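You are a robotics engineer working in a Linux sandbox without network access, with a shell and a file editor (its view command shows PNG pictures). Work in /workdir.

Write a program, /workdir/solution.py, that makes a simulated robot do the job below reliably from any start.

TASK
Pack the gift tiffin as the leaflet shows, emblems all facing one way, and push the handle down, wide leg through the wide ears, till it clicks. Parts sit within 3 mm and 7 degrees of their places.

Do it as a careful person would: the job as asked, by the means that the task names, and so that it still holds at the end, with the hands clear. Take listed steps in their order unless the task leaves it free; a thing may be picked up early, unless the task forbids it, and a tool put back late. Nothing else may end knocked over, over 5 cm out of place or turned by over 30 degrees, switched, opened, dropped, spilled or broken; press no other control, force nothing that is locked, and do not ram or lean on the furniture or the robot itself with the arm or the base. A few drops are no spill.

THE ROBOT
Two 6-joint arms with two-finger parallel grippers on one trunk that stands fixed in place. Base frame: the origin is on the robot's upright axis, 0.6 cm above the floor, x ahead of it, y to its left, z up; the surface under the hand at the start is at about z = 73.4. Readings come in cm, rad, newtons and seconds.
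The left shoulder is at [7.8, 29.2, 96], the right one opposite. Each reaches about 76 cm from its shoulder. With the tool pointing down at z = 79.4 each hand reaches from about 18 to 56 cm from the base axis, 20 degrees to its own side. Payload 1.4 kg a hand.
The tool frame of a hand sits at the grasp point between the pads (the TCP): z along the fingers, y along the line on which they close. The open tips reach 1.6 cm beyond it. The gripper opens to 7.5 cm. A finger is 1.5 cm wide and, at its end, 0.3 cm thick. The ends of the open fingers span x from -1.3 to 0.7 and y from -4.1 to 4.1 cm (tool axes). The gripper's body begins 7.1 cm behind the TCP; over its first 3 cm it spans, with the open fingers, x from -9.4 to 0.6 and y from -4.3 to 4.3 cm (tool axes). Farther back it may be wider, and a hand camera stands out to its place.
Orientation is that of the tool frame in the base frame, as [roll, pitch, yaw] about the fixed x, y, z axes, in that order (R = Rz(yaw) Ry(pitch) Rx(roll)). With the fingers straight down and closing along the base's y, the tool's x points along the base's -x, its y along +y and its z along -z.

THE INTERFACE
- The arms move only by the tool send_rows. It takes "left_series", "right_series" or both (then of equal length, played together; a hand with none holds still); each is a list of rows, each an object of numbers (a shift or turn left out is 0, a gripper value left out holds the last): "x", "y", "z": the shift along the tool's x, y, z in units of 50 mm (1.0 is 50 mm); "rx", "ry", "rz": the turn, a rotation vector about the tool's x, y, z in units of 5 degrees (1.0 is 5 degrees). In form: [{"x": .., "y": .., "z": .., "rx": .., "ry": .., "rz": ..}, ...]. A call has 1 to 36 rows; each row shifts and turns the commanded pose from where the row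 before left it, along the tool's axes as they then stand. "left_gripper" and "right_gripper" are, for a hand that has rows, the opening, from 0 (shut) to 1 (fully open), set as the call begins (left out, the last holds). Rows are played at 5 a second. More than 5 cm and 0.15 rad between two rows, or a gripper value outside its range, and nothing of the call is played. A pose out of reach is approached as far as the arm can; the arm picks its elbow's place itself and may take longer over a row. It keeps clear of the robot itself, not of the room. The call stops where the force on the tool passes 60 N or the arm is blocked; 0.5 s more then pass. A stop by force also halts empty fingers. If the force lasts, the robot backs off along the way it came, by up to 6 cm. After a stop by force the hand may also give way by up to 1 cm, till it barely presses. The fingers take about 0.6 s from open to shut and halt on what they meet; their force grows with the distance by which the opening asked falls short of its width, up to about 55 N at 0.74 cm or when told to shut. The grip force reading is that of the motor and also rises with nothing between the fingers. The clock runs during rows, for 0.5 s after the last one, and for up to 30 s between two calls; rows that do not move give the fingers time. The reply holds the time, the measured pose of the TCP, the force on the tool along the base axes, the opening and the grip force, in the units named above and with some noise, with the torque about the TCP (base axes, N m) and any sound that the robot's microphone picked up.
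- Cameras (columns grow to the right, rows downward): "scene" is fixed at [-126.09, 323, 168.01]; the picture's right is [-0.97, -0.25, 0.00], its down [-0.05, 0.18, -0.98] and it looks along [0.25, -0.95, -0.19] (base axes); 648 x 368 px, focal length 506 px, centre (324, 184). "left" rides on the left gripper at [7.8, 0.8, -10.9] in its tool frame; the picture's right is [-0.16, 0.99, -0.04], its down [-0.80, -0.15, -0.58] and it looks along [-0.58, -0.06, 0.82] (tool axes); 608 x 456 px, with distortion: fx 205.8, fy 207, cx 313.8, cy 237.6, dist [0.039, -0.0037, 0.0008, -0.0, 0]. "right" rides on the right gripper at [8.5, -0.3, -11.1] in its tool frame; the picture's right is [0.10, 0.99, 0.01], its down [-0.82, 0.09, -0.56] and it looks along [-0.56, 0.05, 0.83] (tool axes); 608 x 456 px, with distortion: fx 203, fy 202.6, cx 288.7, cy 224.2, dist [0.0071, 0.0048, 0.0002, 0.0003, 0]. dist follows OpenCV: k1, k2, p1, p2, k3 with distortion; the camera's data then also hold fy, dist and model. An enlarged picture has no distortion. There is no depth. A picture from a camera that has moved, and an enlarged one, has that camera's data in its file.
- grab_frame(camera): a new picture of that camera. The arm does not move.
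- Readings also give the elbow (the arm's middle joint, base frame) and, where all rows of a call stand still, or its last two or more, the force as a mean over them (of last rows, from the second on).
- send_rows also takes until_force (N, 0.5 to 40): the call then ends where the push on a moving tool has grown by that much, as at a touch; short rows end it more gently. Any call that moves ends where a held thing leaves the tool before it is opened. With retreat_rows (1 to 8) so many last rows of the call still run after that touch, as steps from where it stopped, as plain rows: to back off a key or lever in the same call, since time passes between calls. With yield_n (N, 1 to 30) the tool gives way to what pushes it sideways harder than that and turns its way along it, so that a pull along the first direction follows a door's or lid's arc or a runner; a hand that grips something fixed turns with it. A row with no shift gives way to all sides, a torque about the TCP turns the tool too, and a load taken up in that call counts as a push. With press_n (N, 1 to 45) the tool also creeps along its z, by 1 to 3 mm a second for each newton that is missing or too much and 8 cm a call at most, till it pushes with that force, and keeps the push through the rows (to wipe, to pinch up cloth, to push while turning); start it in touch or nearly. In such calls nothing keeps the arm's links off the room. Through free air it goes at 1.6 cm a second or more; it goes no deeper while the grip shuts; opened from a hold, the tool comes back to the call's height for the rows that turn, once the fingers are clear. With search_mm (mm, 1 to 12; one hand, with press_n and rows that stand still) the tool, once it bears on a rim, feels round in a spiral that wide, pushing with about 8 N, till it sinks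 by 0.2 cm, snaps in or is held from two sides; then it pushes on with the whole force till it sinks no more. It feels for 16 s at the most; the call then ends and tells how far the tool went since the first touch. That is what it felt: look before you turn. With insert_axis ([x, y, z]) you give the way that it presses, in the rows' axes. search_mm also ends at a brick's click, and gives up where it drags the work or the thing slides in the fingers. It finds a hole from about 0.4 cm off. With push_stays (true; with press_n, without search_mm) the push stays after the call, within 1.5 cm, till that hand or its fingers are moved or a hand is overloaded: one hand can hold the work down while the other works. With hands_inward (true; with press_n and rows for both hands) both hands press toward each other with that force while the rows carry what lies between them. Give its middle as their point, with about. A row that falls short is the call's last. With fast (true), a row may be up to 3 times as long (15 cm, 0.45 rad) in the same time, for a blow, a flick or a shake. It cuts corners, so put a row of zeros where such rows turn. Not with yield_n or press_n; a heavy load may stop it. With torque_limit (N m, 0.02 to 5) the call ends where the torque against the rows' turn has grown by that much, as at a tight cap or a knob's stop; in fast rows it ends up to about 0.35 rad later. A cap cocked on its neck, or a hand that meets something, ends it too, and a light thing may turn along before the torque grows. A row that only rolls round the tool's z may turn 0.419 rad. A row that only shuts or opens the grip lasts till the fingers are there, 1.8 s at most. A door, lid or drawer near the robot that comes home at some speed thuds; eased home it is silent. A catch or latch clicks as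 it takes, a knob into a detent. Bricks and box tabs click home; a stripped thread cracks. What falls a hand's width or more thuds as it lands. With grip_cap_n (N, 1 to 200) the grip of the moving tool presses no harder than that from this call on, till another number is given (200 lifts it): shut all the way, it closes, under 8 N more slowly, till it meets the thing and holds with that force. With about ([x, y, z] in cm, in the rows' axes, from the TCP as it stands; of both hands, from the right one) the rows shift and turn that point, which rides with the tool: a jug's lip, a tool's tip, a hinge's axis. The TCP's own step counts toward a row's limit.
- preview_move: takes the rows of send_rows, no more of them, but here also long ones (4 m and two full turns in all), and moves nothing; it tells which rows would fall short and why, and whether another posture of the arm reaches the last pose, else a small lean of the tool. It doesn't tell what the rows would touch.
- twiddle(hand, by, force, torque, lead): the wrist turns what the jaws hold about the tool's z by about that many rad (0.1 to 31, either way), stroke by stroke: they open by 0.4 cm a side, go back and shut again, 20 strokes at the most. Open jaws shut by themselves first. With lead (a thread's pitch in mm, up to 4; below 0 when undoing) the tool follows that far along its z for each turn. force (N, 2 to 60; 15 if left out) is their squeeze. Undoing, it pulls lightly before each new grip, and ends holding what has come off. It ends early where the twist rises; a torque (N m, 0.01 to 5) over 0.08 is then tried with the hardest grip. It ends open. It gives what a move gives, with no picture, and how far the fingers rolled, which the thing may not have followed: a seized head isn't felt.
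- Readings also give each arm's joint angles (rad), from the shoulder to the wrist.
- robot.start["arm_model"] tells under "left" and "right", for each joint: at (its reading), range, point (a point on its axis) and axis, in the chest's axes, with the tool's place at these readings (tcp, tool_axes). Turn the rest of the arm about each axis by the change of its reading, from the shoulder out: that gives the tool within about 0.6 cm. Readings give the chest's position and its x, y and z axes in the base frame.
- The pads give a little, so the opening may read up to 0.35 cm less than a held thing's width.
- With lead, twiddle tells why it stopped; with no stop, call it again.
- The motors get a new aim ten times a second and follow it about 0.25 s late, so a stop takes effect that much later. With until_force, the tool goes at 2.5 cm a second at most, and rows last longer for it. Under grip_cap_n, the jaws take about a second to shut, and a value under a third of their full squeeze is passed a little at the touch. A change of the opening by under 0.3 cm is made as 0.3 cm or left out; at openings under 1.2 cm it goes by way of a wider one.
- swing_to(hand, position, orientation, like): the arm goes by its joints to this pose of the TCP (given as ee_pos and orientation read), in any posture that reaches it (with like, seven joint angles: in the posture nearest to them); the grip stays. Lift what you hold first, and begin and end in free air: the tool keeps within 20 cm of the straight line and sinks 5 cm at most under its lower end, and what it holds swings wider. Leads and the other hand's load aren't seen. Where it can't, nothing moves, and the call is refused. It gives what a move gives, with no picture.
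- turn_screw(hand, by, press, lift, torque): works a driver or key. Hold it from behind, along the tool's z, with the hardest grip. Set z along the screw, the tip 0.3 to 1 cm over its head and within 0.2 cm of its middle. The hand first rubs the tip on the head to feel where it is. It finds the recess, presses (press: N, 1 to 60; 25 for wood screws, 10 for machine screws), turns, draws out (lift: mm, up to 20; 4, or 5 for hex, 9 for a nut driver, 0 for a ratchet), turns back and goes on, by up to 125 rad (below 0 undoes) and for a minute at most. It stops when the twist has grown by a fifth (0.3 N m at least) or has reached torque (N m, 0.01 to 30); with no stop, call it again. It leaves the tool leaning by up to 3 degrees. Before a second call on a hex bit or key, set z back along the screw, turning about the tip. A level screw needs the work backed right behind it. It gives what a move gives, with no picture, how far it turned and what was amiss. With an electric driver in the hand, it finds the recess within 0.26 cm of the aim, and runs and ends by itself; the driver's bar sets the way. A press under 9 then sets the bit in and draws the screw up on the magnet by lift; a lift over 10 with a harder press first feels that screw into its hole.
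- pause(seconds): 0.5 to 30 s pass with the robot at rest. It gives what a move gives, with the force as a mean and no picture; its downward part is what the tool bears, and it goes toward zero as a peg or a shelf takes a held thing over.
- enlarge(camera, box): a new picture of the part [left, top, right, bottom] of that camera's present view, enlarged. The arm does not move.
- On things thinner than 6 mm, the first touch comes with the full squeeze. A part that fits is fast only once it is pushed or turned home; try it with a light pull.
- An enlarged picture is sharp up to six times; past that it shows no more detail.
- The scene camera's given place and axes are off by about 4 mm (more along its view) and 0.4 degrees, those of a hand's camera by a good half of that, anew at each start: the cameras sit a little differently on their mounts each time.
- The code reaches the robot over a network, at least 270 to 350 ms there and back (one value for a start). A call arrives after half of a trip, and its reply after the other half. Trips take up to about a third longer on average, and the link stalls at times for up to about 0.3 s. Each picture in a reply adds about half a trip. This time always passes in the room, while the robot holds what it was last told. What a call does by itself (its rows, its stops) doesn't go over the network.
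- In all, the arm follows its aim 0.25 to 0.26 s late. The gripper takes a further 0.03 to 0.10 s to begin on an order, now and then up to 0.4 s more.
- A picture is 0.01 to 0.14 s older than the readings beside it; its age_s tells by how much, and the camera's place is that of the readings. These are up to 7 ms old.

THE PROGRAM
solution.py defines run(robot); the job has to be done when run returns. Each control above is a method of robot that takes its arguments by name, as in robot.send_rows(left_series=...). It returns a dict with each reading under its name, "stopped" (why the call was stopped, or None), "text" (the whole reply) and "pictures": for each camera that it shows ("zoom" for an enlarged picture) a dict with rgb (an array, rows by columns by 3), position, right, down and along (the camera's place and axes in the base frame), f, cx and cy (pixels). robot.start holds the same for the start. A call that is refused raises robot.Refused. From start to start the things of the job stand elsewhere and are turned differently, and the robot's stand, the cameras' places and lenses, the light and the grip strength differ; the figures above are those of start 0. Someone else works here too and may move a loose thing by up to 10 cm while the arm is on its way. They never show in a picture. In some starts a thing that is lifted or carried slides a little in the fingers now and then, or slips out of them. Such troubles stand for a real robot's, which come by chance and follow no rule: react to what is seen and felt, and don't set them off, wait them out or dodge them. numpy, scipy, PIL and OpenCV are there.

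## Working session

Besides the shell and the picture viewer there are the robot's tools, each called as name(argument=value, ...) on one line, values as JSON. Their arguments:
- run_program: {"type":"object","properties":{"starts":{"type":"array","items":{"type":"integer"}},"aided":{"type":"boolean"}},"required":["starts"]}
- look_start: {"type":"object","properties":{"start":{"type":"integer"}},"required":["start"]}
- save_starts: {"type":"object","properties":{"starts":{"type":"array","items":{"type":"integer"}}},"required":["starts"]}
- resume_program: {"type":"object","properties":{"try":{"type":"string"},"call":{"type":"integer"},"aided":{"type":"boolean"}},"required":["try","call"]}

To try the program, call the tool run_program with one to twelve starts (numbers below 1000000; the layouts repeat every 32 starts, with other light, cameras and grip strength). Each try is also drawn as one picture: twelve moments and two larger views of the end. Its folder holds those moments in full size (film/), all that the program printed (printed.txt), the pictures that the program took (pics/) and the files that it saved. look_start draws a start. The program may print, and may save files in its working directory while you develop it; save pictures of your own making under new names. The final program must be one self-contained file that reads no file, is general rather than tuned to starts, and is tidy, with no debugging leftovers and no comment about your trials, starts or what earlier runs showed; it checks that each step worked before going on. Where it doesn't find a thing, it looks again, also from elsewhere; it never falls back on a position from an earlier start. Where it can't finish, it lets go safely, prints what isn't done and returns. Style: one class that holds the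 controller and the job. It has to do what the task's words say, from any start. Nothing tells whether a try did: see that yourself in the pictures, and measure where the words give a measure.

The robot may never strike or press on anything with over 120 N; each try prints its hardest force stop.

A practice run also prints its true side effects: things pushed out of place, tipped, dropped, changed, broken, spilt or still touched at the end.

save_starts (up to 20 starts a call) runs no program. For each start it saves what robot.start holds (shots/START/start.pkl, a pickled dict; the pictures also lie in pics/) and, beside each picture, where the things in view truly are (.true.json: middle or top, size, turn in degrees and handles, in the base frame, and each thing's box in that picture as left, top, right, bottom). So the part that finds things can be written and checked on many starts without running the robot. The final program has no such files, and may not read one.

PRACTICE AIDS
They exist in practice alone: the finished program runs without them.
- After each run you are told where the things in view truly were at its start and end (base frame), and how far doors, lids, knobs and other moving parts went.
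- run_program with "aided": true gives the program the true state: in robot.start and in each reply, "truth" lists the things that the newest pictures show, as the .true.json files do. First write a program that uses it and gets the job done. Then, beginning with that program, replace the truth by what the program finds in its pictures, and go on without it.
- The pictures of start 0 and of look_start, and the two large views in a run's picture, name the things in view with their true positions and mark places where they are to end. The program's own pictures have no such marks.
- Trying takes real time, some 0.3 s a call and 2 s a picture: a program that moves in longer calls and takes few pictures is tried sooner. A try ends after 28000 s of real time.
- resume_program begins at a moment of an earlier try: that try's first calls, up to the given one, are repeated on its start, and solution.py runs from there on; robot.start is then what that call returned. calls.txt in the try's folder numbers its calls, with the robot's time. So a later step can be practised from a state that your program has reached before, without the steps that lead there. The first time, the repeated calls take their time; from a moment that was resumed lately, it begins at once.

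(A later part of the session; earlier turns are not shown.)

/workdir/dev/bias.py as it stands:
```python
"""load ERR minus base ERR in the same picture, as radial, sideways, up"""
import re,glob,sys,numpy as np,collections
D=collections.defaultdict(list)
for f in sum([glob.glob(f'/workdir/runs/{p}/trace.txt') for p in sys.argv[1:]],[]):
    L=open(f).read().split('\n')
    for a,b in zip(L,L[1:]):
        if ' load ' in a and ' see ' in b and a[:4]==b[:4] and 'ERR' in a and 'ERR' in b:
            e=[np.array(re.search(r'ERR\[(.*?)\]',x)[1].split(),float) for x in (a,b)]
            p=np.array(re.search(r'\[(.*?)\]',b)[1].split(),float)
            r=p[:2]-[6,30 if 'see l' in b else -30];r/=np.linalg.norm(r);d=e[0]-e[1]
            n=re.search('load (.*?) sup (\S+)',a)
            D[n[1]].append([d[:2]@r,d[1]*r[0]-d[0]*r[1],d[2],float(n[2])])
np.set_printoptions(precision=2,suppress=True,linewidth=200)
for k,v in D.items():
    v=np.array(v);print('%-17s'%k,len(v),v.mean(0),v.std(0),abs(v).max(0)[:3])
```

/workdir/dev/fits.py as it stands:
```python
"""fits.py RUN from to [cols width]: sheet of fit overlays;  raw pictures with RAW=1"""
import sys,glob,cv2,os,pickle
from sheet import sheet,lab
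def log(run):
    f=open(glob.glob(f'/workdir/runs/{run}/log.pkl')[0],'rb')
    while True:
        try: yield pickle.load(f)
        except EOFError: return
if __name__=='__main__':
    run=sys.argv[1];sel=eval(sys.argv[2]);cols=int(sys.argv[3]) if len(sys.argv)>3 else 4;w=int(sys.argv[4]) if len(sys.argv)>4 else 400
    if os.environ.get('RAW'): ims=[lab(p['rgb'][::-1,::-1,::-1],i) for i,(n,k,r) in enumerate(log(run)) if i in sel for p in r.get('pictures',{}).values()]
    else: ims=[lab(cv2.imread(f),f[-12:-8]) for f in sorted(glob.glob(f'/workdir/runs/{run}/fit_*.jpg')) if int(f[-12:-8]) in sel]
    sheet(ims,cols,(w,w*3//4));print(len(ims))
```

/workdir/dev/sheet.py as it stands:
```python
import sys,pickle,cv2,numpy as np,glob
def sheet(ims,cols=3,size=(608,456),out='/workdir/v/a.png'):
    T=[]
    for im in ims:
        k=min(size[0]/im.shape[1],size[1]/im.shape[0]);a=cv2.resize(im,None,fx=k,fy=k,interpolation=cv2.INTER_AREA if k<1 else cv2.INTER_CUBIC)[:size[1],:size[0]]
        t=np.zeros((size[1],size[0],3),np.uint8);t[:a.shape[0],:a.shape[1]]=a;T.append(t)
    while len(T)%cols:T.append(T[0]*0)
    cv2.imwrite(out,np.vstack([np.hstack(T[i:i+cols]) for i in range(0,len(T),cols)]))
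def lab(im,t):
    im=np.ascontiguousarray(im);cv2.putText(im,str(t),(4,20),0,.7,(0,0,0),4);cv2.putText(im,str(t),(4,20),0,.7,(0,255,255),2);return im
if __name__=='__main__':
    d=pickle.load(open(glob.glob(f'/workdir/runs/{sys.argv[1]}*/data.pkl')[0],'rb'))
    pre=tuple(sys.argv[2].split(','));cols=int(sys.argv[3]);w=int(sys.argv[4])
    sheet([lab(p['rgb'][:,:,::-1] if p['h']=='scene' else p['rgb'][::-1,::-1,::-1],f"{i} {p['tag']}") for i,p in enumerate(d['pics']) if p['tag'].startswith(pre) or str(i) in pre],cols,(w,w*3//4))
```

run_program(starts=[3,4,5,6], aided=true)

```text
start 3: the program ran to its end; ended at 1324 s after 553 calls; force stops 0; side effects: tiffin lid is still touched; picture: runs/022_start3/film.png
truly, at the start (base frame, cm): deep tiffin tin middle [52.0, 35.3, 77.2], turned 114.0 degrees; choco cookie tub middle [35.9, 29.3, 75.1], turned -75.0 degrees; choco cookie tub middle [48.1, -1.7, 75.1], turned -33.0 degrees; yellow tiffin tin middle [37.9, 54.4, 75.9], turned -8.0 degrees; cheese cookie tub middle [40.1, -8.1, 75.1], turned 117.0 degrees; red tiffin tin middle [53.9, 54.2, 75.9], turned -158.0 degrees; jam cookie tub middle [55.2, 11.6, 75.1], turned 115.0 degrees; tiffin lid middle [36.6, 69.6, 75.1], turned -139.0 degrees; tiffin handle middle [60.2, -4.1, 82.5], turned -50.0 degrees; handle stand middle [60.5, -3.9, 75.6], turned -50.0 degrees
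truly, at the end (base frame, cm): deep tiffin tin middle [38.2, 11.3, 77.2], turned -8.0 degrees; choco cookie tub middle [38.2, 11.4, 75.6], turned -105.0 degrees; choco cookie tub middle [38.2, 11.4, 78.5], turned -11.0 degrees; yellow tiffin tin middle [38.1, 11.4, 82.6], turned -8.0 degrees; cheese cookie tub middle [38.1, 11.3, 82.5], turned 144.0 degrees; red tiffin tin middle [18.8, 63.4, 96.2], turned 13.0 degrees; jam cookie tub middle [19.0, 63.5, 96.1], turned 136.0 degrees; tiffin lid middle [19.3, 62.5, 99.5], turned 155.0 degrees; tiffin handle middle [60.2, -4.1, 82.5], turned -50.0 degrees
FOUND dee[52 35]114/39 fir[36 29] sec[49 -2] yel[38 55]-8/46 che[41 -8] red[54 54]-158/16 jam[56 12] lid[37 70] han[61 -4]-49/102 calls 33 mf 34/19
Trouble: the red tin is not where it was
Trouble: not found: red tin
Trouble: not found: red tin
Trouble: not found: red tin
Trouble: not found: red tin
Trouble: not found: red tin
Trouble: not found: red tin
Trouble: not found: red tin
Trouble: not found: red tin

start 4: the program ran to its end; ended at 601 s after 299 calls; force stops 0; side effects: none; picture: runs/022_start4/film.png
truly, at the start (base frame, cm): deep tiffin tin middle [52.7, 40.7, 78.5], turned -92.0 degrees; choco cookie tub middle [50.2, 18.2, 76.4], turned 82.0 degrees; choco cookie tub middle [36.0, 24.0, 76.4], turned -30.0 degrees; yellow tiffin tin middle [30.1, 54.9, 77.2], turned 118.0 degrees; cheese cookie tub middle [48.6, 26.4, 76.4], turned 36.0 degrees; red tiffin tin middle [47.4, 66.3, 77.2], turned 130.0 degrees; jam cookie tub middle [54.3, 2.4, 76.4], turned 179.0 degrees; tiffin lid middle [22.0, 77.1, 76.4], turned -103.0 degrees; tiffin handle middle [69.9, 16.8, 83.8], turned -69.0 degrees
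truly, at the end (base frame, cm): deep tiffin tin middle [36.9, 38.5, 78.5], turned -24.0 degrees; choco cookie tub middle [36.9, 38.4, 76.9], turned 116.0 degrees; choco cookie tub middle [36.9, 38.5, 79.8], turned -10.0 degrees; yellow tiffin tin middle [36.9, 38.4, 83.9], turned -25.0 degrees; cheese cookie tub middle [37.1, 38.4, 83.8], turned 52.0 degrees; red tiffin tin middle [37.0, 38.3, 88.0], turned -25.0 degrees; jam cookie tub middle [37.1, 38.3, 87.9], turned -130.0 degrees; tiffin lid middle [37.0, 38.3, 91.3], turned -166.0 degrees; tiffin handle middle [36.9, 38.5, 88.0], turned -24.0 degrees
FOUND dee[52 42]-92/36 fir[50 19] sec[36 24] yel[29 56]118/28 che[48 27] red[47 67]130/50 jam[54 3] lid[21 78] han[70 17]-68/103 calls 34 mf 48/20
Trouble: the handle stands otherwise than planned for
The tiffin is packed.

start 5: the program ran to its end; ended at 717 s after 328 calls; force stops 0; side effects: none; picture: runs/022_start5/film.png
truly, at the start (base frame, cm): deep tiffin tin middle [40.5, 17.2, 78.0], turned 45.0 degrees; choco cookie tub middle [48.5, -5.8, 75.8], turned -88.0 degrees; yellow tiffin tin middle [30.1, 38.5, 76.7], turned 31.0 degrees; cheese cookie tub middle [55.0, -31.2, 75.8], turned -61.0 degrees; red tiffin tin middle [42.8, 54.9, 76.7], turned 100.0 degrees; jam cookie tub middle [35.2, 2.1, 75.8], turned 17.0 degrees; tiffin lid middle [26.5, 57.8, 75.8], turned -71.0 degrees; tiffin handle middle [64.2, -4.7, 83.4], turned -117.0 degrees
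truly, at the end (base frame, cm): deep tiffin tin middle [33.6, 15.1, 78.0], turned -61.0 degrees; choco cookie tub middle [33.7, 15.1, 76.3], turned -61.0 degrees; yellow tiffin tin middle [33.6, 15.0, 83.6], turned -61.0 degrees; red tiffin tin middle [33.6, 15.0, 87.8], turned -61.0 degrees; jam cookie tub middle [33.7, 15.0, 87.7], turned -3.0 degrees; tiffin lid middle [33.6, 14.9, 91.1], turned -165.0 degrees; tiffin handle middle [33.6, 15.1, 87.9], turned -62.0 degrees
FOUND dee[41 17]44/46 fir[48 -6] sec[62 17] yel[30 38]31/47 che[55 -32] red[43 54]100/24 jam[35 2] lid[27 57] han[64 -6]-117/117 calls 39 mf 32/18
The tiffin is packed.

start 6: the program ran to its end; ended at 598 s after 266 calls; force stops 0; side effects: tiffin top on the floor; picture: runs/022_start6/film.png
truly, at the start (base frame, cm): deep tiffin tin middle [53.8, 19.7, 77.5], turned -120.0 degrees; choco cookie tub middle [48.7, 2.2, 75.2], turned 20.0 degrees; choco cookie tub middle [39.7, -25.9, 75.2], turned -2.0 degrees; yellow tiffin tin middle [59.0, 36.6, 76.1], turned 0.0 degrees; cheese cookie tub middle [35.2, 4.7, 75.2], turned 11.0 degrees; red tiffin tin middle [47.1, 53.7, 76.1], turned 96.0 degrees; jam cookie tub middle [64.5, -15.7, 75.2], turned 168.0 degrees; tiffin lid middle [40.9, 25.9, 75.1], turned 166.0 degrees; tiffin handle middle [46.8, -14.1, 83.2], turned -127.0 degrees; handle stand middle [47.0, -14.3, 75.7], turned -127.0 degrees
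truly, at the end (base frame, cm): deep tiffin tin middle [36.5, -10.0, 77.5], turned -66.0 degrees; choco cookie tub middle [36.5, -10.0, 75.7], turned 16.0 degrees; choco cookie tub middle [36.7, -10.0, 78.9], turned -11.0 degrees; yellow tiffin tin middle [36.5, -10.1, 83.3], turned -67.0 degrees; cheese cookie tub middle [36.4, -10.2, 83.2], turned 63.0 degrees; red tiffin tin middle [7.1, -47.1, 2.1], turned -91.0 degrees; jam cookie tub middle [64.5, -15.7, 75.2], turned 168.0 degrees; tiffin lid middle [40.9, 25.9, 75.1], turned 166.0 degrees; tiffin handle middle [46.8, -14.1, 83.2], turned -127.0 degrees; handle stand middle [47.0, -14.3, 75.7], turned -127.0 degrees
FOUND dee[52 20]-120/18 fir[47 2] sec[38 -26] yel[57 37]0/37 che[33 5] red[45 54]96/35 jam[63 -16] lid[39 26] han[45 -14]-126/46 calls 40 mf 48/21
Trouble: the red tin is not as it was in the fingers
Trouble: the red tin is not as it was in the fingers
Trouble: the red tin is not as it was in the fingers
Trouble: the red tin is not as it was in the fingers
Trouble: the left hand stopped: stopped in row 7 (left hand): the held thing left the tool; the commanded pose is now the measured one
Trouble: the yellow tin is not where it was
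Trouble: the red tin is not as it was in the fingers
Trouble: the red tin is not as it was in the fingers
Trouble: the red tin is not as it was in the fingers
```

```bash
cd /workdir && sed -n '/PICK lid/,$p' runs/022_start3/trace.txt | cut -c1-165 | head -52
```

```text
 265  569  PICK lid left cost 1.9 tilt 20 to [38.43 11.35 88.55] y-8.3 l0.0
 267  584   went l [36.8 69.3 83.1] q [0.90 0.84 -0.35 0.77 0.05 -0.13] miss [0.0 -0.4 0.1 -1.0 -0.1 -0.3]
 268  584   see l lid sup 0.99 sh 1.00 #5 [37.05 69.55 73.70] y-1.7 l0.1 mf 141/60 s0.960 t73.66 ERR[0.45 -0.05 0.09]
 269  587      . [0.24 0.16 -0.09 0.35 -0.30 -0.02] z80.4 F [-1 -1 2] w4.23
 270  587   see l lid sup 0.99 sh 1.00 #5 [37.11 69.51 73.71] y-1.8 l0.1 mf 144/61 s0.959 t73.66 ERR[0.51 -0.10 0.11]
 271  590      . [0.13 0.08 -0.06 0.36 -0.31 -0.12] z79.6 F [-3 -2 3] w4.23
 272  591      . [-0.03 -0.01 0.09 0.37 -0.31 -0.12] z79.6 F [-1 -1 1] w4.23
 272  591   settled in 2 [-0.03 -0.01 0.09 0.37 -0.31 -0.12] F [-1 -1 1]
 273  593      . [-0.02 -0.09 -0.08 0.32 -0.15 -0.20] z78.2 F [1 -1 3] w4.23
 274  595      . [0.05 -0.00 -0.02 0.36 -0.30 -0.23] z77.2 F [-2 0 3] w4.23
 274  595   settled in 1 [0.05 -0.00 -0.02 0.36 -0.30 -0.23] F [-2 0 3]
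 276  599      . [0.03 0.04 0.66 0.31 -0.14 -0.08] z79.2 F [-0 1 -5] w1.95
 277  601      . [-0.04 -0.01 0.25 0.32 -0.15 -0.20] z83.2 F [3 3 -4] w1.95
 278  601   load lid sup 0.98 sh 0.74 [37.07 69.50 79.61] y-1.7 l1.0 moved [-0.02 0.05 -0.10 -0.80 0.34 0.28] w1.95 ERR[0.70 -0.21 0.41]
 278  601  STACK
 279  609   went l [38.0 11.6 96.4] q [-0.51 0.24 0.05 0.98 -0.00 -0.03] miss [-0.1 0.2 -0.2 0.2 -0.2 -1.0]
 280  609   load lid sup 0.97 sh 0.74 [38.49 11.12 93.27] y-87.3 l0.3 moved [-0.00 0.00 0.00 0.00 -0.00 -0.00] w1.95 ERR[0.19 -0.17 0.17]
 280  609   see l red tin sup 0.88 sh 0.63 lead 0 #18 [38.37 11.28 84.41] y-8.2 l0.0 mf 146/62 s0.959 t73.66 ERR[0.27 -0.21 0.01] dyaw -0.2
 281  612      . [0.25 -0.10 -0.18 -0.30 -0.51 -0.06] z94.3 F [1 -0 2] w1.95
 282  614      . [0.12 -0.05 0.04 -0.36 -0.60 0.06] z94.3 F [-2 2 0] w1.95
 283  616      . [0.04 -0.03 0.13 -0.15 -0.45 -0.02] z94.3 F [4 -3 1] w1.95
 283  616   settled in 3 [0.04 -0.03 0.13 -0.15 -0.45 -0.02] F [4 -3 1]
 284  616   load lid sup 0.92 sh 0.75 [38.28 11.33 90.89] y-88.1 l0.4 moved [-0.00 -0.00 -0.00 0.00 -0.00 0.00] w1.95 ERR[0.19 -0.07 0.19]
 284  616   see l red tin sup 0.89 sh 0.57 lead 0 #18 [38.39 11.30 84.42] y-8.1 l0.0 mf 146/63 s0.959 t73.66 ERR[0.29 -0.19 0.02] dyaw -0.1
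 285  619      . [-0.02 -0.04 -0.17 -0.03 -0.20 0.08] z92.7 F [0 0 2] w1.95
 286  620      . [0.01 0.04 -0.03 -0.03 -0.20 0.20] z92.7 F [0 0 2] w1.95
 286  620   settled in 2 [0.01 0.04 -0.03 -0.03 -0.20 0.20] F [0 0 2]
 287  622      . [0.00 0.01 0.03 -0.02 -0.20 0.08] z92.2 F [-1 0 2] w1.95
 288  623      . [0.00 0.05 -0.24 -0.03 -0.20 0.20] z91.8 F [2 -2 11] w1.95
 288  623   LET_GO
 290  628      . [-0.31 0.19 0.31 0.24 0.31 0.08] z93.3 F [-1 -0 -4] w3.15
 291  630      . [-0.37 0.21 0.18 0.23 0.30 0.20] z97.8 F [-1 0 -3] w3.15
 292  630   see l lid sup 0.96 sh 1.00 #19 [38.32 11.28 88.83] y-88.1 l0.7 mf 146/64 s0.959 t73.66 ERR[0.20 -0.10 0.23]
 292  630  UNSEATED lid [-0.07 -0.02 0.33] yaw -80.0 lean 0.7 TRUE[-0.1 -0.1] dz0.1 y142 t0
 292  630  PICK lid left cost 1.4 tilt 21 to [38.39 11.30 88.51] y-8.1 l0.0
 293  633   went l [37.8 11.6 98.3] q [-0.52 0.23 -0.00 1.03 0.02 -0.04] miss [-0.2 0.5 0.2 0.8 0.2 0.6]
 294  633   see l lid sup 0.98 sh 1.00 #19 [38.32 11.28 88.82] y-88.1 l0.7 mf 146/65 s0.959 t73.66 ERR[0.20 -0.11 0.22]
 295  636      . [0.23 -0.14 -0.07 -0.09 -0.28 0.28] z95.5 F [3 -1 2] w4.23
 296  636   see l lid sup 0.94 sh 1.00 #19 [38.35 11.31 88.81] y-88.1 l0.8 mf 147/66 s0.959 t73.66 ERR[0.23 -0.08 0.21]
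 297  638      . [0.04 0.02 -0.19 0.02 -0.21 0.24] z94.7 F [0 0 2] w4.23
 297  638   settled in 1 [0.04 0.02 -0.19 0.02 -0.21 0.24] F [0 0 2]
 298  640      . [0.04 -0.06 -0.07 0.02 -0.21 0.19] z93.3 F [0 -0 2] w4.23
 299  642      . [-0.06 0.04 0.05 0.03 -0.21 0.19] z92.3 F [0 -1 2] w4.23
 299  642   settled in 1 [-0.06 0.04 0.05 0.03 -0.21 0.19] F [0 -1 2]
 301  646      . [-0.04 0.04 0.45 -0.10 -0.33 0.17] z94.3 F [0 1 -6] w1.92
 302  648      . [-0.07 0.01 0.21 -0.10 -0.33 0.28] z98.3 F [0 -0 -5] w1.92
 303  648   load lid sup 0.95 sh 0.75 [38.30 11.38 94.59] y-88.1 l0.6 moved [0.03 0.06 0.02 -0.06 0.01 0.02] w1.92 ERR[0.19 -0.01 0.29]
 303  648  STACK
 304  651   went l [38.0 11.5 96.5] q [-0.52 0.25 0.04 0.98 0.02 -0.04] miss [0.3 -0.2 -0.2 -0.4 -0.5 0.1]
 305  651   load lid sup 0.90 sh 0.75 [38.10 11.48 93.18] y-88.2 l0.6 moved [0.00 0.00 -0.00 0.00 -0.00 -0.00] w1.92 ERR[0.22 -0.03 0.18] tilt 1
 305  651   NOT l red tin sup 0.42 sh 0.64 lead 0
 305  651   RAISE in look the red tin is not where it was 
```

```bash
cd /workdir && sed -n '/PICK red/,$p' runs/022_start6/trace.txt | cut -c1-165 | head -70
```

```text
 197  425  PICK red tin left cost 2.1 tilt 20 to [35.90 -6.08 85.55] y-81.7 l0.0
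 199  442   went l [49.8 52.5 84.2] q [0.45 0.88 -0.49 0.91 0.27 -0.94] miss [-0.2 -0.1 0.0 -0.1 0.7 0.3]
 200  442   see l red tin sup 0.91 sh 0.98 lead 27 #8 [45.27 53.98 73.71] y96.7 l0.2 mf 197/51 s1.038 t73.78 ERR[-1.82 0.27 0.10] dyaw 0.7
 201  445      . [0.15 0.05 -0.08 -0.01 -0.11 -0.13] z81.4 F [0 -0 2] w3.58
 202  445   see l red tin sup 0.92 sh 0.94 lead 24 #8 [45.30 54.01 73.68] y96.8 l0.2 mf 201/52 s1.039 t73.77 ERR[-1.79 0.30 0.07] dyaw 0.8
 203  448      . [0.08 0.02 0.12 -0.05 -0.20 -0.11] z80.6 F [-3 -2 1] w3.58
 203  448   settled in 1 [0.08 0.02 0.12 -0.05 -0.20 -0.11] F [-3 -2 1]
 204  450      . [-0.01 -0.07 -0.03 -0.03 -0.09 -0.19] z79.2 F [0 0 2] w3.58
 205  452      . [-0.07 0.01 0.05 -0.04 -0.08 -0.07] z78.2 F [-0 -0 3] w3.58
 205  452   settled in 1 [-0.07 0.01 0.05 -0.04 -0.08 -0.07] F [-0 -0 3]
 207  456      . [0.01 0.10 0.90 0.01 -0.27 -0.27] z80.1 F [2 2 -6] w0.41
 208  458      . [0.02 0.11 0.18 0.30 -0.27 -0.66] z84.1 F [5 2 -5] w0.28
 209  458   RAISE in measure_load the red tin is not as it was in the fingers 
 209  458  RECOVER
 211  463      . [0.02 0.10 0.17 0.30 -0.27 -0.66] z84.1 F [7 3 -4] w0.27
 211  463  STACK
 213  475   went l [31.3 -5.0 94.5] q [-0.91 0.52 -0.29 1.03 -0.26 0.74] miss [0.1 -1.6 -0.0 -2.9 -0.1 -2.3]
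 214  475   RAISE in measure_load the red tin is not as it was in the fingers 
 214  475  RECOVER
 216  480      . [0.10 -1.60 -0.04 -2.89 -0.13 -2.15] z94.5 F [-1 3 -0] w0.20
 216  480  STACK
 217  482   went l [31.3 -5.0 94.5] q [-0.91 0.52 -0.29 1.03 -0.26 0.74] miss [0.1 -1.6 -0.0 -2.9 -0.1 -2.1]
 218  482   RAISE in measure_load the red tin is not as it was in the fingers 
 218  482  RECOVER
 220  486      . [0.10 -1.59 -0.04 -2.89 -0.13 -2.03] z94.5 F [-0 3 -0] w0.20
 220  486  STACK
 221  489   went l [31.3 -5.0 94.5] q [-0.91 0.52 -0.29 1.03 -0.26 0.74] miss [0.1 -1.6 -0.0 -2.9 -0.1 -2.0]
 222  489   RAISE in measure_load the red tin is not as it was in the fingers 
 222  489  RECOVER
 224  493      . [0.08 -1.57 -0.02 -2.77 -0.15 -2.04] z94.5 F [-6 9 -4] w0.20
 224  493  SET_ASIDE
 224  493   PUT_DOWN
 225  496    !! heard: thud
 225  496    !! stopped in row 7 (left hand): the held thing left the tool; the commanded pose is now the measured one
 225  496    RAISE in send the left hand stopped: stopped in row 7 (left hand): the held thing left the tool; the commanded pose is now the measured one 
 225  496  RECOVER
 226  498  SEARCH
 228  498   see l red tin sup 0.91 sh 0.88 lead 18 #16 [32.42 5.00 73.75] y-93.0 l0.1 mf 206/53 s1.039 t73.76 ERR[-1.67 0.10 0.15] dyaw -0.0
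 228  498  PICK red tin right cost 1.6 tilt 20 to [35.92 -6.08 85.55] y-81.6 l0.0
 232  522   went r [28.2 7.1 84.2] q [1.04 0.55 0.10 0.50 -0.03 0.07] miss [0.7 0.3 0.3 0.7 -0.2 -0.6]
 233  522   see r red tin sup 0.94 sh 0.91 lead 21 #16 [32.40 5.10 73.77] y-93.1 l0.0 mf 209/54 s1.039 t73.73 ERR[-1.70 0.20 0.16] dyaw -0.1
 234  525      . [0.02 -0.07 -0.05 0.13 0.23 -0.16] z81.5 F [1 -0 2] w3.43
 235  525   see r red tin sup 0.92 sh 0.90 lead 30 #16 [32.46 5.00 73.76] y-93.3 l0.0 mf 213/55 s1.039 t73.74 ERR[-1.64 0.10 0.15] dyaw -0.3
 236  528      . [0.01 0.09 0.05 0.06 0.33 0.05] z80.7 F [0 2 2] w3.43
 236  528   settled in 1 [0.01 0.09 0.05 0.06 0.33 0.05] F [0 2 2]
 237  530      . [0.05 0.10 0.00 -0.03 0.40 0.05] z79.3 F [-0 0 2] w3.43
 238  531      . [-0.02 -0.00 0.04 -0.10 0.31 0.01] z78.3 F [-1 -0 2] w3.43
 238  531   settled in 1 [-0.02 -0.00 0.04 -0.10 0.31 0.01] F [-1 -0 2]
 240  535      . [0.18 0.31 0.59 0.55 -0.35 0.18] z80.3 F [-0 0 -7] w0.43
 241  538      . [0.06 -0.03 0.27 0.42 -0.37 0.20] z84.3 F [2 4 -6] w0.43
 242  538   load red tin sup 0.97 sh 0.75 lead 22 [32.45 4.88 79.75] y-95.2 l1.2 moved [0.01 -0.07 -0.16 1.73 -0.23 1.47] w0.43 ERR[-1.48 0.13 0.34] dyaw -0.2 tilt 2
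 242  538  STACK
 243  543   went r [31.3 -5.0 94.4] q [0.75 0.18 0.18 0.83 0.16 -0.42] miss [-0.1 0.0 -0.3 0.4 -0.3 1.0]
 244  543   load red tin sup 0.96 sh 0.79 lead 0 [35.82 -6.43 89.60] y-84.3 l3.1 moved [0.55 0.04 0.58 -0.24 2.53 1.78] w0.36 ERR[-1.29 -0.03 0.19] dyaw -0.3 tilt 3
 244  543   NOT r yellow tin sup 0.29 sh 0.46 lead 0
 244  543   RAISE in look the yellow tin is not where it was 
 244  543  RECOVER
 246  548      . [-0.09 0.03 -0.28 0.37 -0.25 1.03] z94.4 F [4 4 -2] w0.36
 246  548  SEARCH
 249  561  went l [30.7 20.8 98.7] q [-0.26 0.24 -0.01 1.43 0.00 -0.61] miss [0.1 0.1 -0.2 0.4 0.1 0.3]
 249  561  SEARCH
 251  561   NOT l yellow tin sup 0.92 sh 0.51 lead 0
 252  566  went l [31.0 12.7 100.5] q [-0.52 0.08 0.06 1.17 -0.00 -0.61] miss [0.3 0.0 0.1 -0.1 -0.8 0.1]
 252  566  SEARCH
 254  566   see l yellow tin sup 0.87 sh 1.00 lead 0 #17 [34.89 -10.09 81.01] y-66.7 l0.1 mf 214/56 s1.039 t73.73 ERR[-1.61 0.02 0.20] dyaw 0.3
 254  566  PICK red tin right cost 2.5 tilt 15 to [34.89 -10.09 85.43] y-66.7 l0.0
 256  576   !! heard: thud, thud, thud
 256  576   went r [28.3 -48.5 106.0] q [-0.69 0.03 -0.12 1.32 -0.03 0.05] miss [-0.3 0.6 -0.7 1.0 0.8 -0.2]
 257  576   RAISE in measure_load the red tin is not as it was in the fingers 
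 257  576  RECOVER
```

```bash
cd /workdir/dev && RAW=1 python3 fits.py 022_start6 "[202,209,214,218,242,244]" 3 600; grep -h " load " ../runs/02[12]_start*/trace.txt | awk '{for(i=1;i<=NF;i++) if($i=="moved"){a=substr($(i+1),2);b=$(i+2);c=$(i+3);d=$(i+4);e=$(i+5); if(a*a+b*b+c*c>0.2||d*d+e*e>9) print}}' | cut -c1-175; grep " load " ../runs/022_start6/trace.txt | cut -c1-150 | sed 's/\[[^]]*\] y[^ ]* //' | head -24
```

```text
6
  48  103   load deep tin sup 0.97 sh 0.81 lead 25 [43.50 11.32 79.68] y-82.7 l2.7 moved [-0.17 0.28 -0.22 -3.01 -0.53 0.79] w0.38 ERR[-1.37 -0.23 0.28] dyaw -0.7 tilt 3
  47  102   load deep tin sup 0.93 sh 0.76 lead 13 [56.36 21.87 79.23] y69.6 l2.1 moved [-0.39 -0.37 -0.15 1.87 0.07 -2.50] w0.36 ERR[-0.90 1.09 0.39] dyaw 0.6 tilt 2
  67  150   load first choco tub sup 0.98 sh 0.78 [31.72 -25.69 79.69] y1.0 l1.6 moved [-0.42 -0.00 0.23 -0.16 -1.67 0.05] w5.11 ERR[-1.22 -0.61 0.01]
 223  549   load cheese tub sup 0.99 sh 0.69 [38.71 1.20 89.88] y46.2 l0.3 moved [-0.78 0.05 0.15 0.05 -0.55 -0.02] w5.11 ERR[-1.10 -0.60 0.19] tilt 1
 265  654   load red tin sup 0.91 sh 0.82 lead 25 [38.57 1.40 88.46] y-102.2 l1.7 moved [0.12 -0.08 0.70 1.13 -1.83 -0.06] w0.39 ERR[-1.07 -0.66 0.41] dyaw -0.2 tilt 1
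 328  779   load lid sup 0.93 sh 0.75 [38.77 1.16 91.51] y16.8 l2.9 moved [-0.22 0.01 0.07 -0.44 -3.44 0.17] w1.91 ERR[-1.08 -0.90 0.27] tilt 3
 348  816   load handle sup 0.87 sh 0.77 lead 128 [62.95 -31.04 81.17] y-153.5 l5.4 moved [-0.27 -0.50 0.55 2.77 -1.68 -0.19] w1.87 ERR[-1.13 -0.94 -0.01] dyaw -0.5 tilt 5
 244  543   load red tin sup 0.96 sh 0.79 lead 0 [35.82 -6.43 89.60] y-84.3 l3.1 moved [0.55 0.04 0.58 -0.24 2.53 1.78] w0.36 ERR[-1.29 -0.03 0.19] dyaw -0.3 tilt 3
  53  112   load deep tin sup 0.93 sh 0.78 lead 21 l1.3 moved [-0.04 -0.04 -0.02 -0.62 -0.59 -0.28] w0.43 ERR[-1.63 -0.16 
  55  118   load deep tin sup 0.93 sh 0.79 lead 19 l2.2 moved [0.00 0.00 0.00 -0.00 0.00 0.00] w0.42 ERR[-1.52 0.06 0.78] d
  73  152   load first choco tub sup 0.97 sh 0.78 l0.8 moved [-0.30 -0.12 -0.06 0.00 0.01 -0.00] w5.59 ERR[-1.60 -0.09 0.53] t
  75  156   load first choco tub sup 0.98 sh 0.77 l0.6 moved [-0.00 -0.00 0.00 0.00 0.00 -0.00] w5.59 ERR[-1.49 0.14 0.63] 
  77  159   load first choco tub sup 0.99 sh 0.78 l0.4 moved [0.00 0.00 -0.00 -0.00 -0.00 -0.00] w5.59 ERR[-1.46 0.18 0.49]
  83  169   load first choco tub sup 0.92 sh 0.73 lead 0 l0.3 moved [-0.00 -0.00 0.00 -0.00 0.00 -0.00] w5.54 ERR[-1.49 -0.
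 103  224   load second choco tub sup 0.98 sh 0.77 l0.1 moved [-0.08 0.11 0.16 -0.01 0.00 0.01] w5.59 ERR[-1.44 0.25 0.18]
 105  230   load second choco tub sup 0.97 sh 0.77 l0.7 moved [0.00 0.00 0.00 0.00 0.00 0.00] w5.59 ERR[-1.49 0.16 0.26] ti
 107  233   load second choco tub sup 0.87 sh 0.78 l0.2 moved [0.00 0.00 0.00 0.00 0.00 0.00] w5.59 ERR[-1.52 0.01 0.24] ti
 112  240   load second choco tub sup 0.92 sh 0.79 lead 0 l0.0 moved [0.00 0.00 -0.00 -0.00 0.00 -0.00] w5.59 ERR[-1.61 0.1
 154  340   load yellow tin sup 0.98 sh 0.83 lead 26 l1.3 moved [-0.12 0.01 0.02 -0.51 -0.12 0.20] w0.43 ERR[-1.33 0.22 0.08
 156  347   load yellow tin sup 0.94 sh 0.83 lead 0 l1.0 moved [0.00 0.00 0.00 -0.00 0.00 -0.00] w0.43 ERR[-1.39 0.07 0.31]
 159  352   load yellow tin sup 0.97 sh 0.82 lead 0 l0.4 moved [0.00 0.00 0.00 0.00 -0.00 0.00] w0.43 ERR[-1.31 0.20 0.30] 
 180  390   load cheese tub sup 0.97 sh 0.77 l0.2 moved [0.04 0.04 -0.13 0.01 -0.03 -0.01] w5.59 ERR[-1.65 0.11 0.40]
 182  396   load cheese tub sup 0.90 sh 0.75 l0.8 moved [0.00 0.00 0.00 0.00 0.00 0.00] w5.59 ERR[-1.59 0.28 0.21] tilt 1
 185  400   load cheese tub sup 0.95 sh 0.77 l0.4 moved [0.14 -0.01 0.01 0.41 -0.40 -0.22] w5.57 ERR[-1.57 0.18 0.31] tilt 1
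 190  408   load cheese tub sup 0.94 sh 0.72 lead 0 l0.2 moved [-0.00 -0.00 0.00 -0.00 -0.00 0.00] w5.57 ERR[-1.65 0.16 0.26
 242  538   load red tin sup 0.97 sh 0.75 lead 22 l1.2 moved [0.01 -0.07 -0.16 1.73 -0.23 1.47] w0.43 ERR[-1.48 0.13 0.34] d
 244  543   load red tin sup 0.96 sh 0.79 lead 0 l3.1 moved [0.55 0.04 0.58 -0.24 2.53 1.78] w0.36 ERR[-1.29 -0.03 0.19] dy
```

View /workdir/v/a.png

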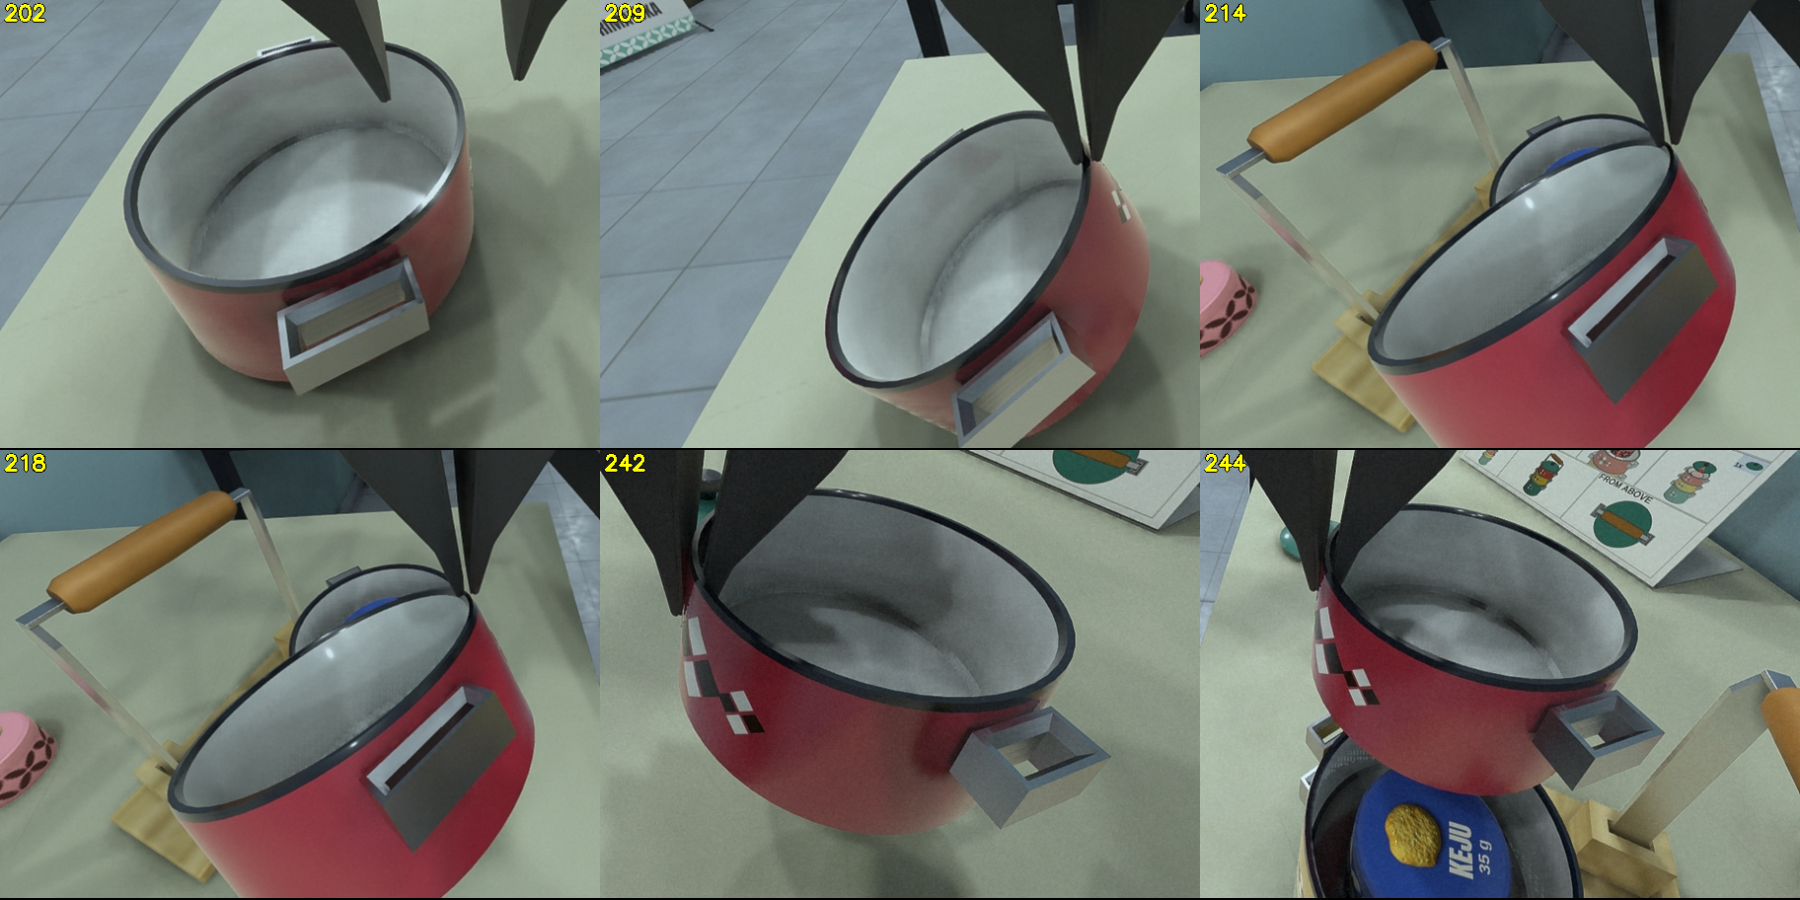

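```bash
cd /workdir && for r in 021_start0 021_start2 021_start11 021_start27 022_start4 022_start5; do echo $r; sed -n '/PICK lid/,/PICK handle/p' runs/$r/trace.txt | grep -B2 LET_GO | grep -v LET_GO| cut -c1-100; done; grep -h "SEATED" runs/022_*/trace.txt | cut -c11-140; cd dev; python3 bias.py "022*" 2>/dev/null; grep -B4 "RAISE in pick" ../runs/022_start4/trace.txt | cut -c1-170
```

```text
021_start0
 362  821      . [0.06 -0.09 -0.06 0.05 -0.10 -0.22] z92.3 F [4 -3 8] w1.94
 363  822      . [-0.02 -0.07 -0.19 0.09 0.20 -0.20] z91.9 F [1 -1 10] w1.94
021_start2
 235  513      . [0.01 -0.03 -0.00 0.04 -0.24 -0.14] z92.4 F [-1 -0 5] w1.97
 236  514      . [-0.03 0.03 -0.24 0.10 -0.13 -0.00] z92.0 F [2 0 13] w1.97
021_start11
 310  706      . [-0.03 -0.05 -0.12 0.13 0.13 -0.24] z91.9 F [1 -2 3] w1.93
 311  708      . [-0.12 0.14 -0.22 0.55 0.41 -0.22] z91.5 F [3 -5 9] w1.93
021_start27
 332  787      . [0.13 0.08 -0.03 0.12 -0.23 0.03] z92.7 F [5 5 6] w1.91
 333  789      . [0.05 0.05 -0.20 0.00 -0.11 0.26] z92.3 F [4 5 8] w1.91
022_start4
 245  499      . [-0.02 0.04 -0.05 0.12 0.12 0.39] z93.1 F [1 -0 1] w1.88
 246  500      . [-0.14 -0.03 -0.10 -0.02 0.43 0.31] z92.7 F [0 -1 5] w1.88
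022_start5
 271  609      . [-0.02 0.02 -0.04 -0.23 -0.13 0.39] z93.3 F [0 1 2] w1.91
 272  610      . [0.00 0.07 -0.14 -0.01 0.00 0.19] z92.9 F [2 -1 8] w1.91
 UNSEATED first choco tub [0.09 0.31 0.00] yaw 7.9 lean 0.0 TRUE[0.1 0.4] dz0.1 y-96 t0
 SEATED first choco tub [-0.01 -0.01 0.00] yaw 8.0 lean 0.0 TRUE[0.0 0.0] dz0.1 y-97 t0
 SEATED second choco tub [0.02 0.04 0.00] yaw 8.3 lean 0.0 TRUE[0.0 0.0] dz0.1 y-3 t0
 SEATED yellow tin [-0.05 -0.01 0.00] yaw 0.1 lean 0.1 TRUE[-0.1 0.0] dz0.0 y0 t0
 SEATED cheese tub [-0.01 -0.03 0.00] yaw 8.1 lean 0.0 TRUE[0.0 0.0] dz-0.0 y152 t0
 SEATED red tin [0.01 0.01 -0.05] yaw -0.3 lean 0.7 TRUE[0.0 0.1] dz0.0 y0 t0
 SEATED jam tub [0.03 0.01 -0.00] yaw 8.3 lean 0.0 TRUE[0.1 0.0] dz-0.0 y123 t0
 UNSEATED lid [-0.07 -0.02 0.33] yaw -80.0 lean 0.7 TRUE[-0.1 -0.1] dz0.1 y142 t0
 SEATED first choco tub [0.06 -0.14 0.00] yaw 23.7 lean 0.0 TRUE[0.0 -0.2] dz0.1 y140 t0
 SEATED second choco tub [0.05 -0.02 0.00] yaw 23.8 lean 0.0 TRUE[0.0 0.0] dz0.1 y14 t0
 SEATED yellow tin [-0.00 -0.04 -0.10] yaw -0.2 lean 0.1 TRUE[0.1 -0.1] dz0.0 y0 t0
 SEATED cheese tub [0.18 0.04 -0.00] yaw 24.2 lean 0.0 TRUE[0.2 0.1] dz-0.0 y77 t0
 SEATED red tin [-0.10 -0.11 -0.03] yaw -0.1 lean 0.3 TRUE[-0.1 -0.1] dz0.0 y-1 t0
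 SEATED jam tub [0.17 0.04 0.00] yaw 24.2 lean 0.0 TRUE[0.2 0.1] dz-0.0 y-105 t0
 SEATED lid [0.22 -0.00 0.18] yaw -40.0 lean 0.7 TRUE[0.0 0.0] dz-0.1 y-142 t1
 SEATED handle [0.10 0.27 -0.13] yaw 0.1 lean 0.8 TRUE[0.0 0.2] dz-0.1 y1 t0
 SEATED first choco tub [0.04 -0.02 0.00] yaw 61.3 lean 0.0 TRUE[0.1 0.0] dz0.1 y0 t0
 SEATED second choco tub [-0.12 -0.04 0.00] yaw 61.2 lean 0.0 TRUE[-0.1 0.0] dz-0.0 y162 t0
 SEATED yellow tin [0.07 -0.18 0.01] yaw 0.4 lean 0.5 TRUE[0.0 -0.1] dz0.0 y0 t0
 SEATED cheese tub [-0.10 0.07 0.00] yaw 60.8 lean 0.0 TRUE[-0.1 0.1] dz0.1 y52 t0
 SEATED red tin [-0.02 -0.15 0.06] yaw -0.3 lean 1.1 TRUE[0.0 -0.1] dz-0.0 y0 t0
 SEATED jam tub [0.10 0.03 0.00] yaw 61.0 lean 0.0 TRUE[0.1 0.0] dz0.1 y58 t0
 SEATED lid [0.06 0.01 0.14] yaw -30.0 lean 0.5 TRUE[0.1 -0.1] dz-0.0 y-103 t0
 SEATED handle [-0.27 0.14 -0.10] yaw -1.1 lean 0.8 TRUE[0.0 0.1] dz-0.0 y-1 t0
 SEATED first choco tub [-0.12 -0.03 0.00] yaw 81.3 lean 0.0 TRUE[-0.1 0.1] dz0.0 y82 t0
 UNSEATED second choco tub [0.16 -0.16 0.00] yaw 80.5 lean 0.0 TRUE[0.1 -0.1] dz0.0 y55 t0
 SEATED second choco tub [0.16 -0.05 0.00] yaw 80.5 lean 0.0 TRUE[0.1 0.0] dz0.0 y55 t0
 SEATED yellow tin [-0.10 -0.09 0.14] yaw -0.5 lean 1.1 TRUE[-0.1 0.0] dz-0.0 y-1 t0
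 SEATED cheese tub [-0.06 -0.07 0.00] yaw 81.7 lean 0.0 TRUE[-0.1 -0.1] dz0.0 y130 t0
first choco tub   12 [-0.03  0.04  0.1   0.94] [0.07 0.05 0.07 0.03] [0.13 0.14 0.27]
second choco tub  12 [ 0.06 -0.01  0.01  0.92] [0.1  0.08 0.07 0.04] [0.18 0.19 0.15]
yellow tin        8 [ 0.1   0.08 -0.03  0.96] [0.07 0.1  0.1  0.01] [0.21 0.23 0.14]
cheese tub        12 [-0.04  0.    0.08  0.95] [0.03 0.05 0.07 0.04] [0.1  0.11 0.24]
red tin           6 [ 0.02 -0.05 -0.05  0.93] [0.02 0.06 0.04 0.01] [0.06 0.15 0.12]
jam tub           9 [-0.06 -0.02  0.12  0.94] [0.04 0.08 0.03 0.03] [0.13 0.13 0.16]
lid               6 [-0.06 -0.01  0.11  0.95] [0.06 0.07 0.04 0.03] [0.15 0.11 0.17]
handle            4 [-0.01  0.06 -0.04  0.95] [0.03 0.1  0.05 0.03] [0.04 0.16 0.12]
 250  506  SEATED lid [0.22 -0.00 0.18] yaw -40.0 lean 0.7 TRUE[0.0 0.0] dz-0.1 y-142 t1
 250  506  PICK handle left cost 4.3 tilt 58 to [36.03 38.61 80.09] y-24.4 l0.0
 251  515   went l [64.4 15.6 93.7] q [-0.46 0.87 -0.43 0.28 0.65 0.98] miss [-0.1 0.1 -0.1 0.4 0.2 0.5]
 252  515   see l handle sup 0.94 sh 0.93 lead 90 #7 [69.05 17.15 75.23] y-68.1 l2.5 mf 157/63 s0.955 t74.69 ERR[-0.52 0.45 -0.70] dyaw 0.9 tilt 2
 252  515   RAISE in pick the handle stands otherwise than planned for 
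```

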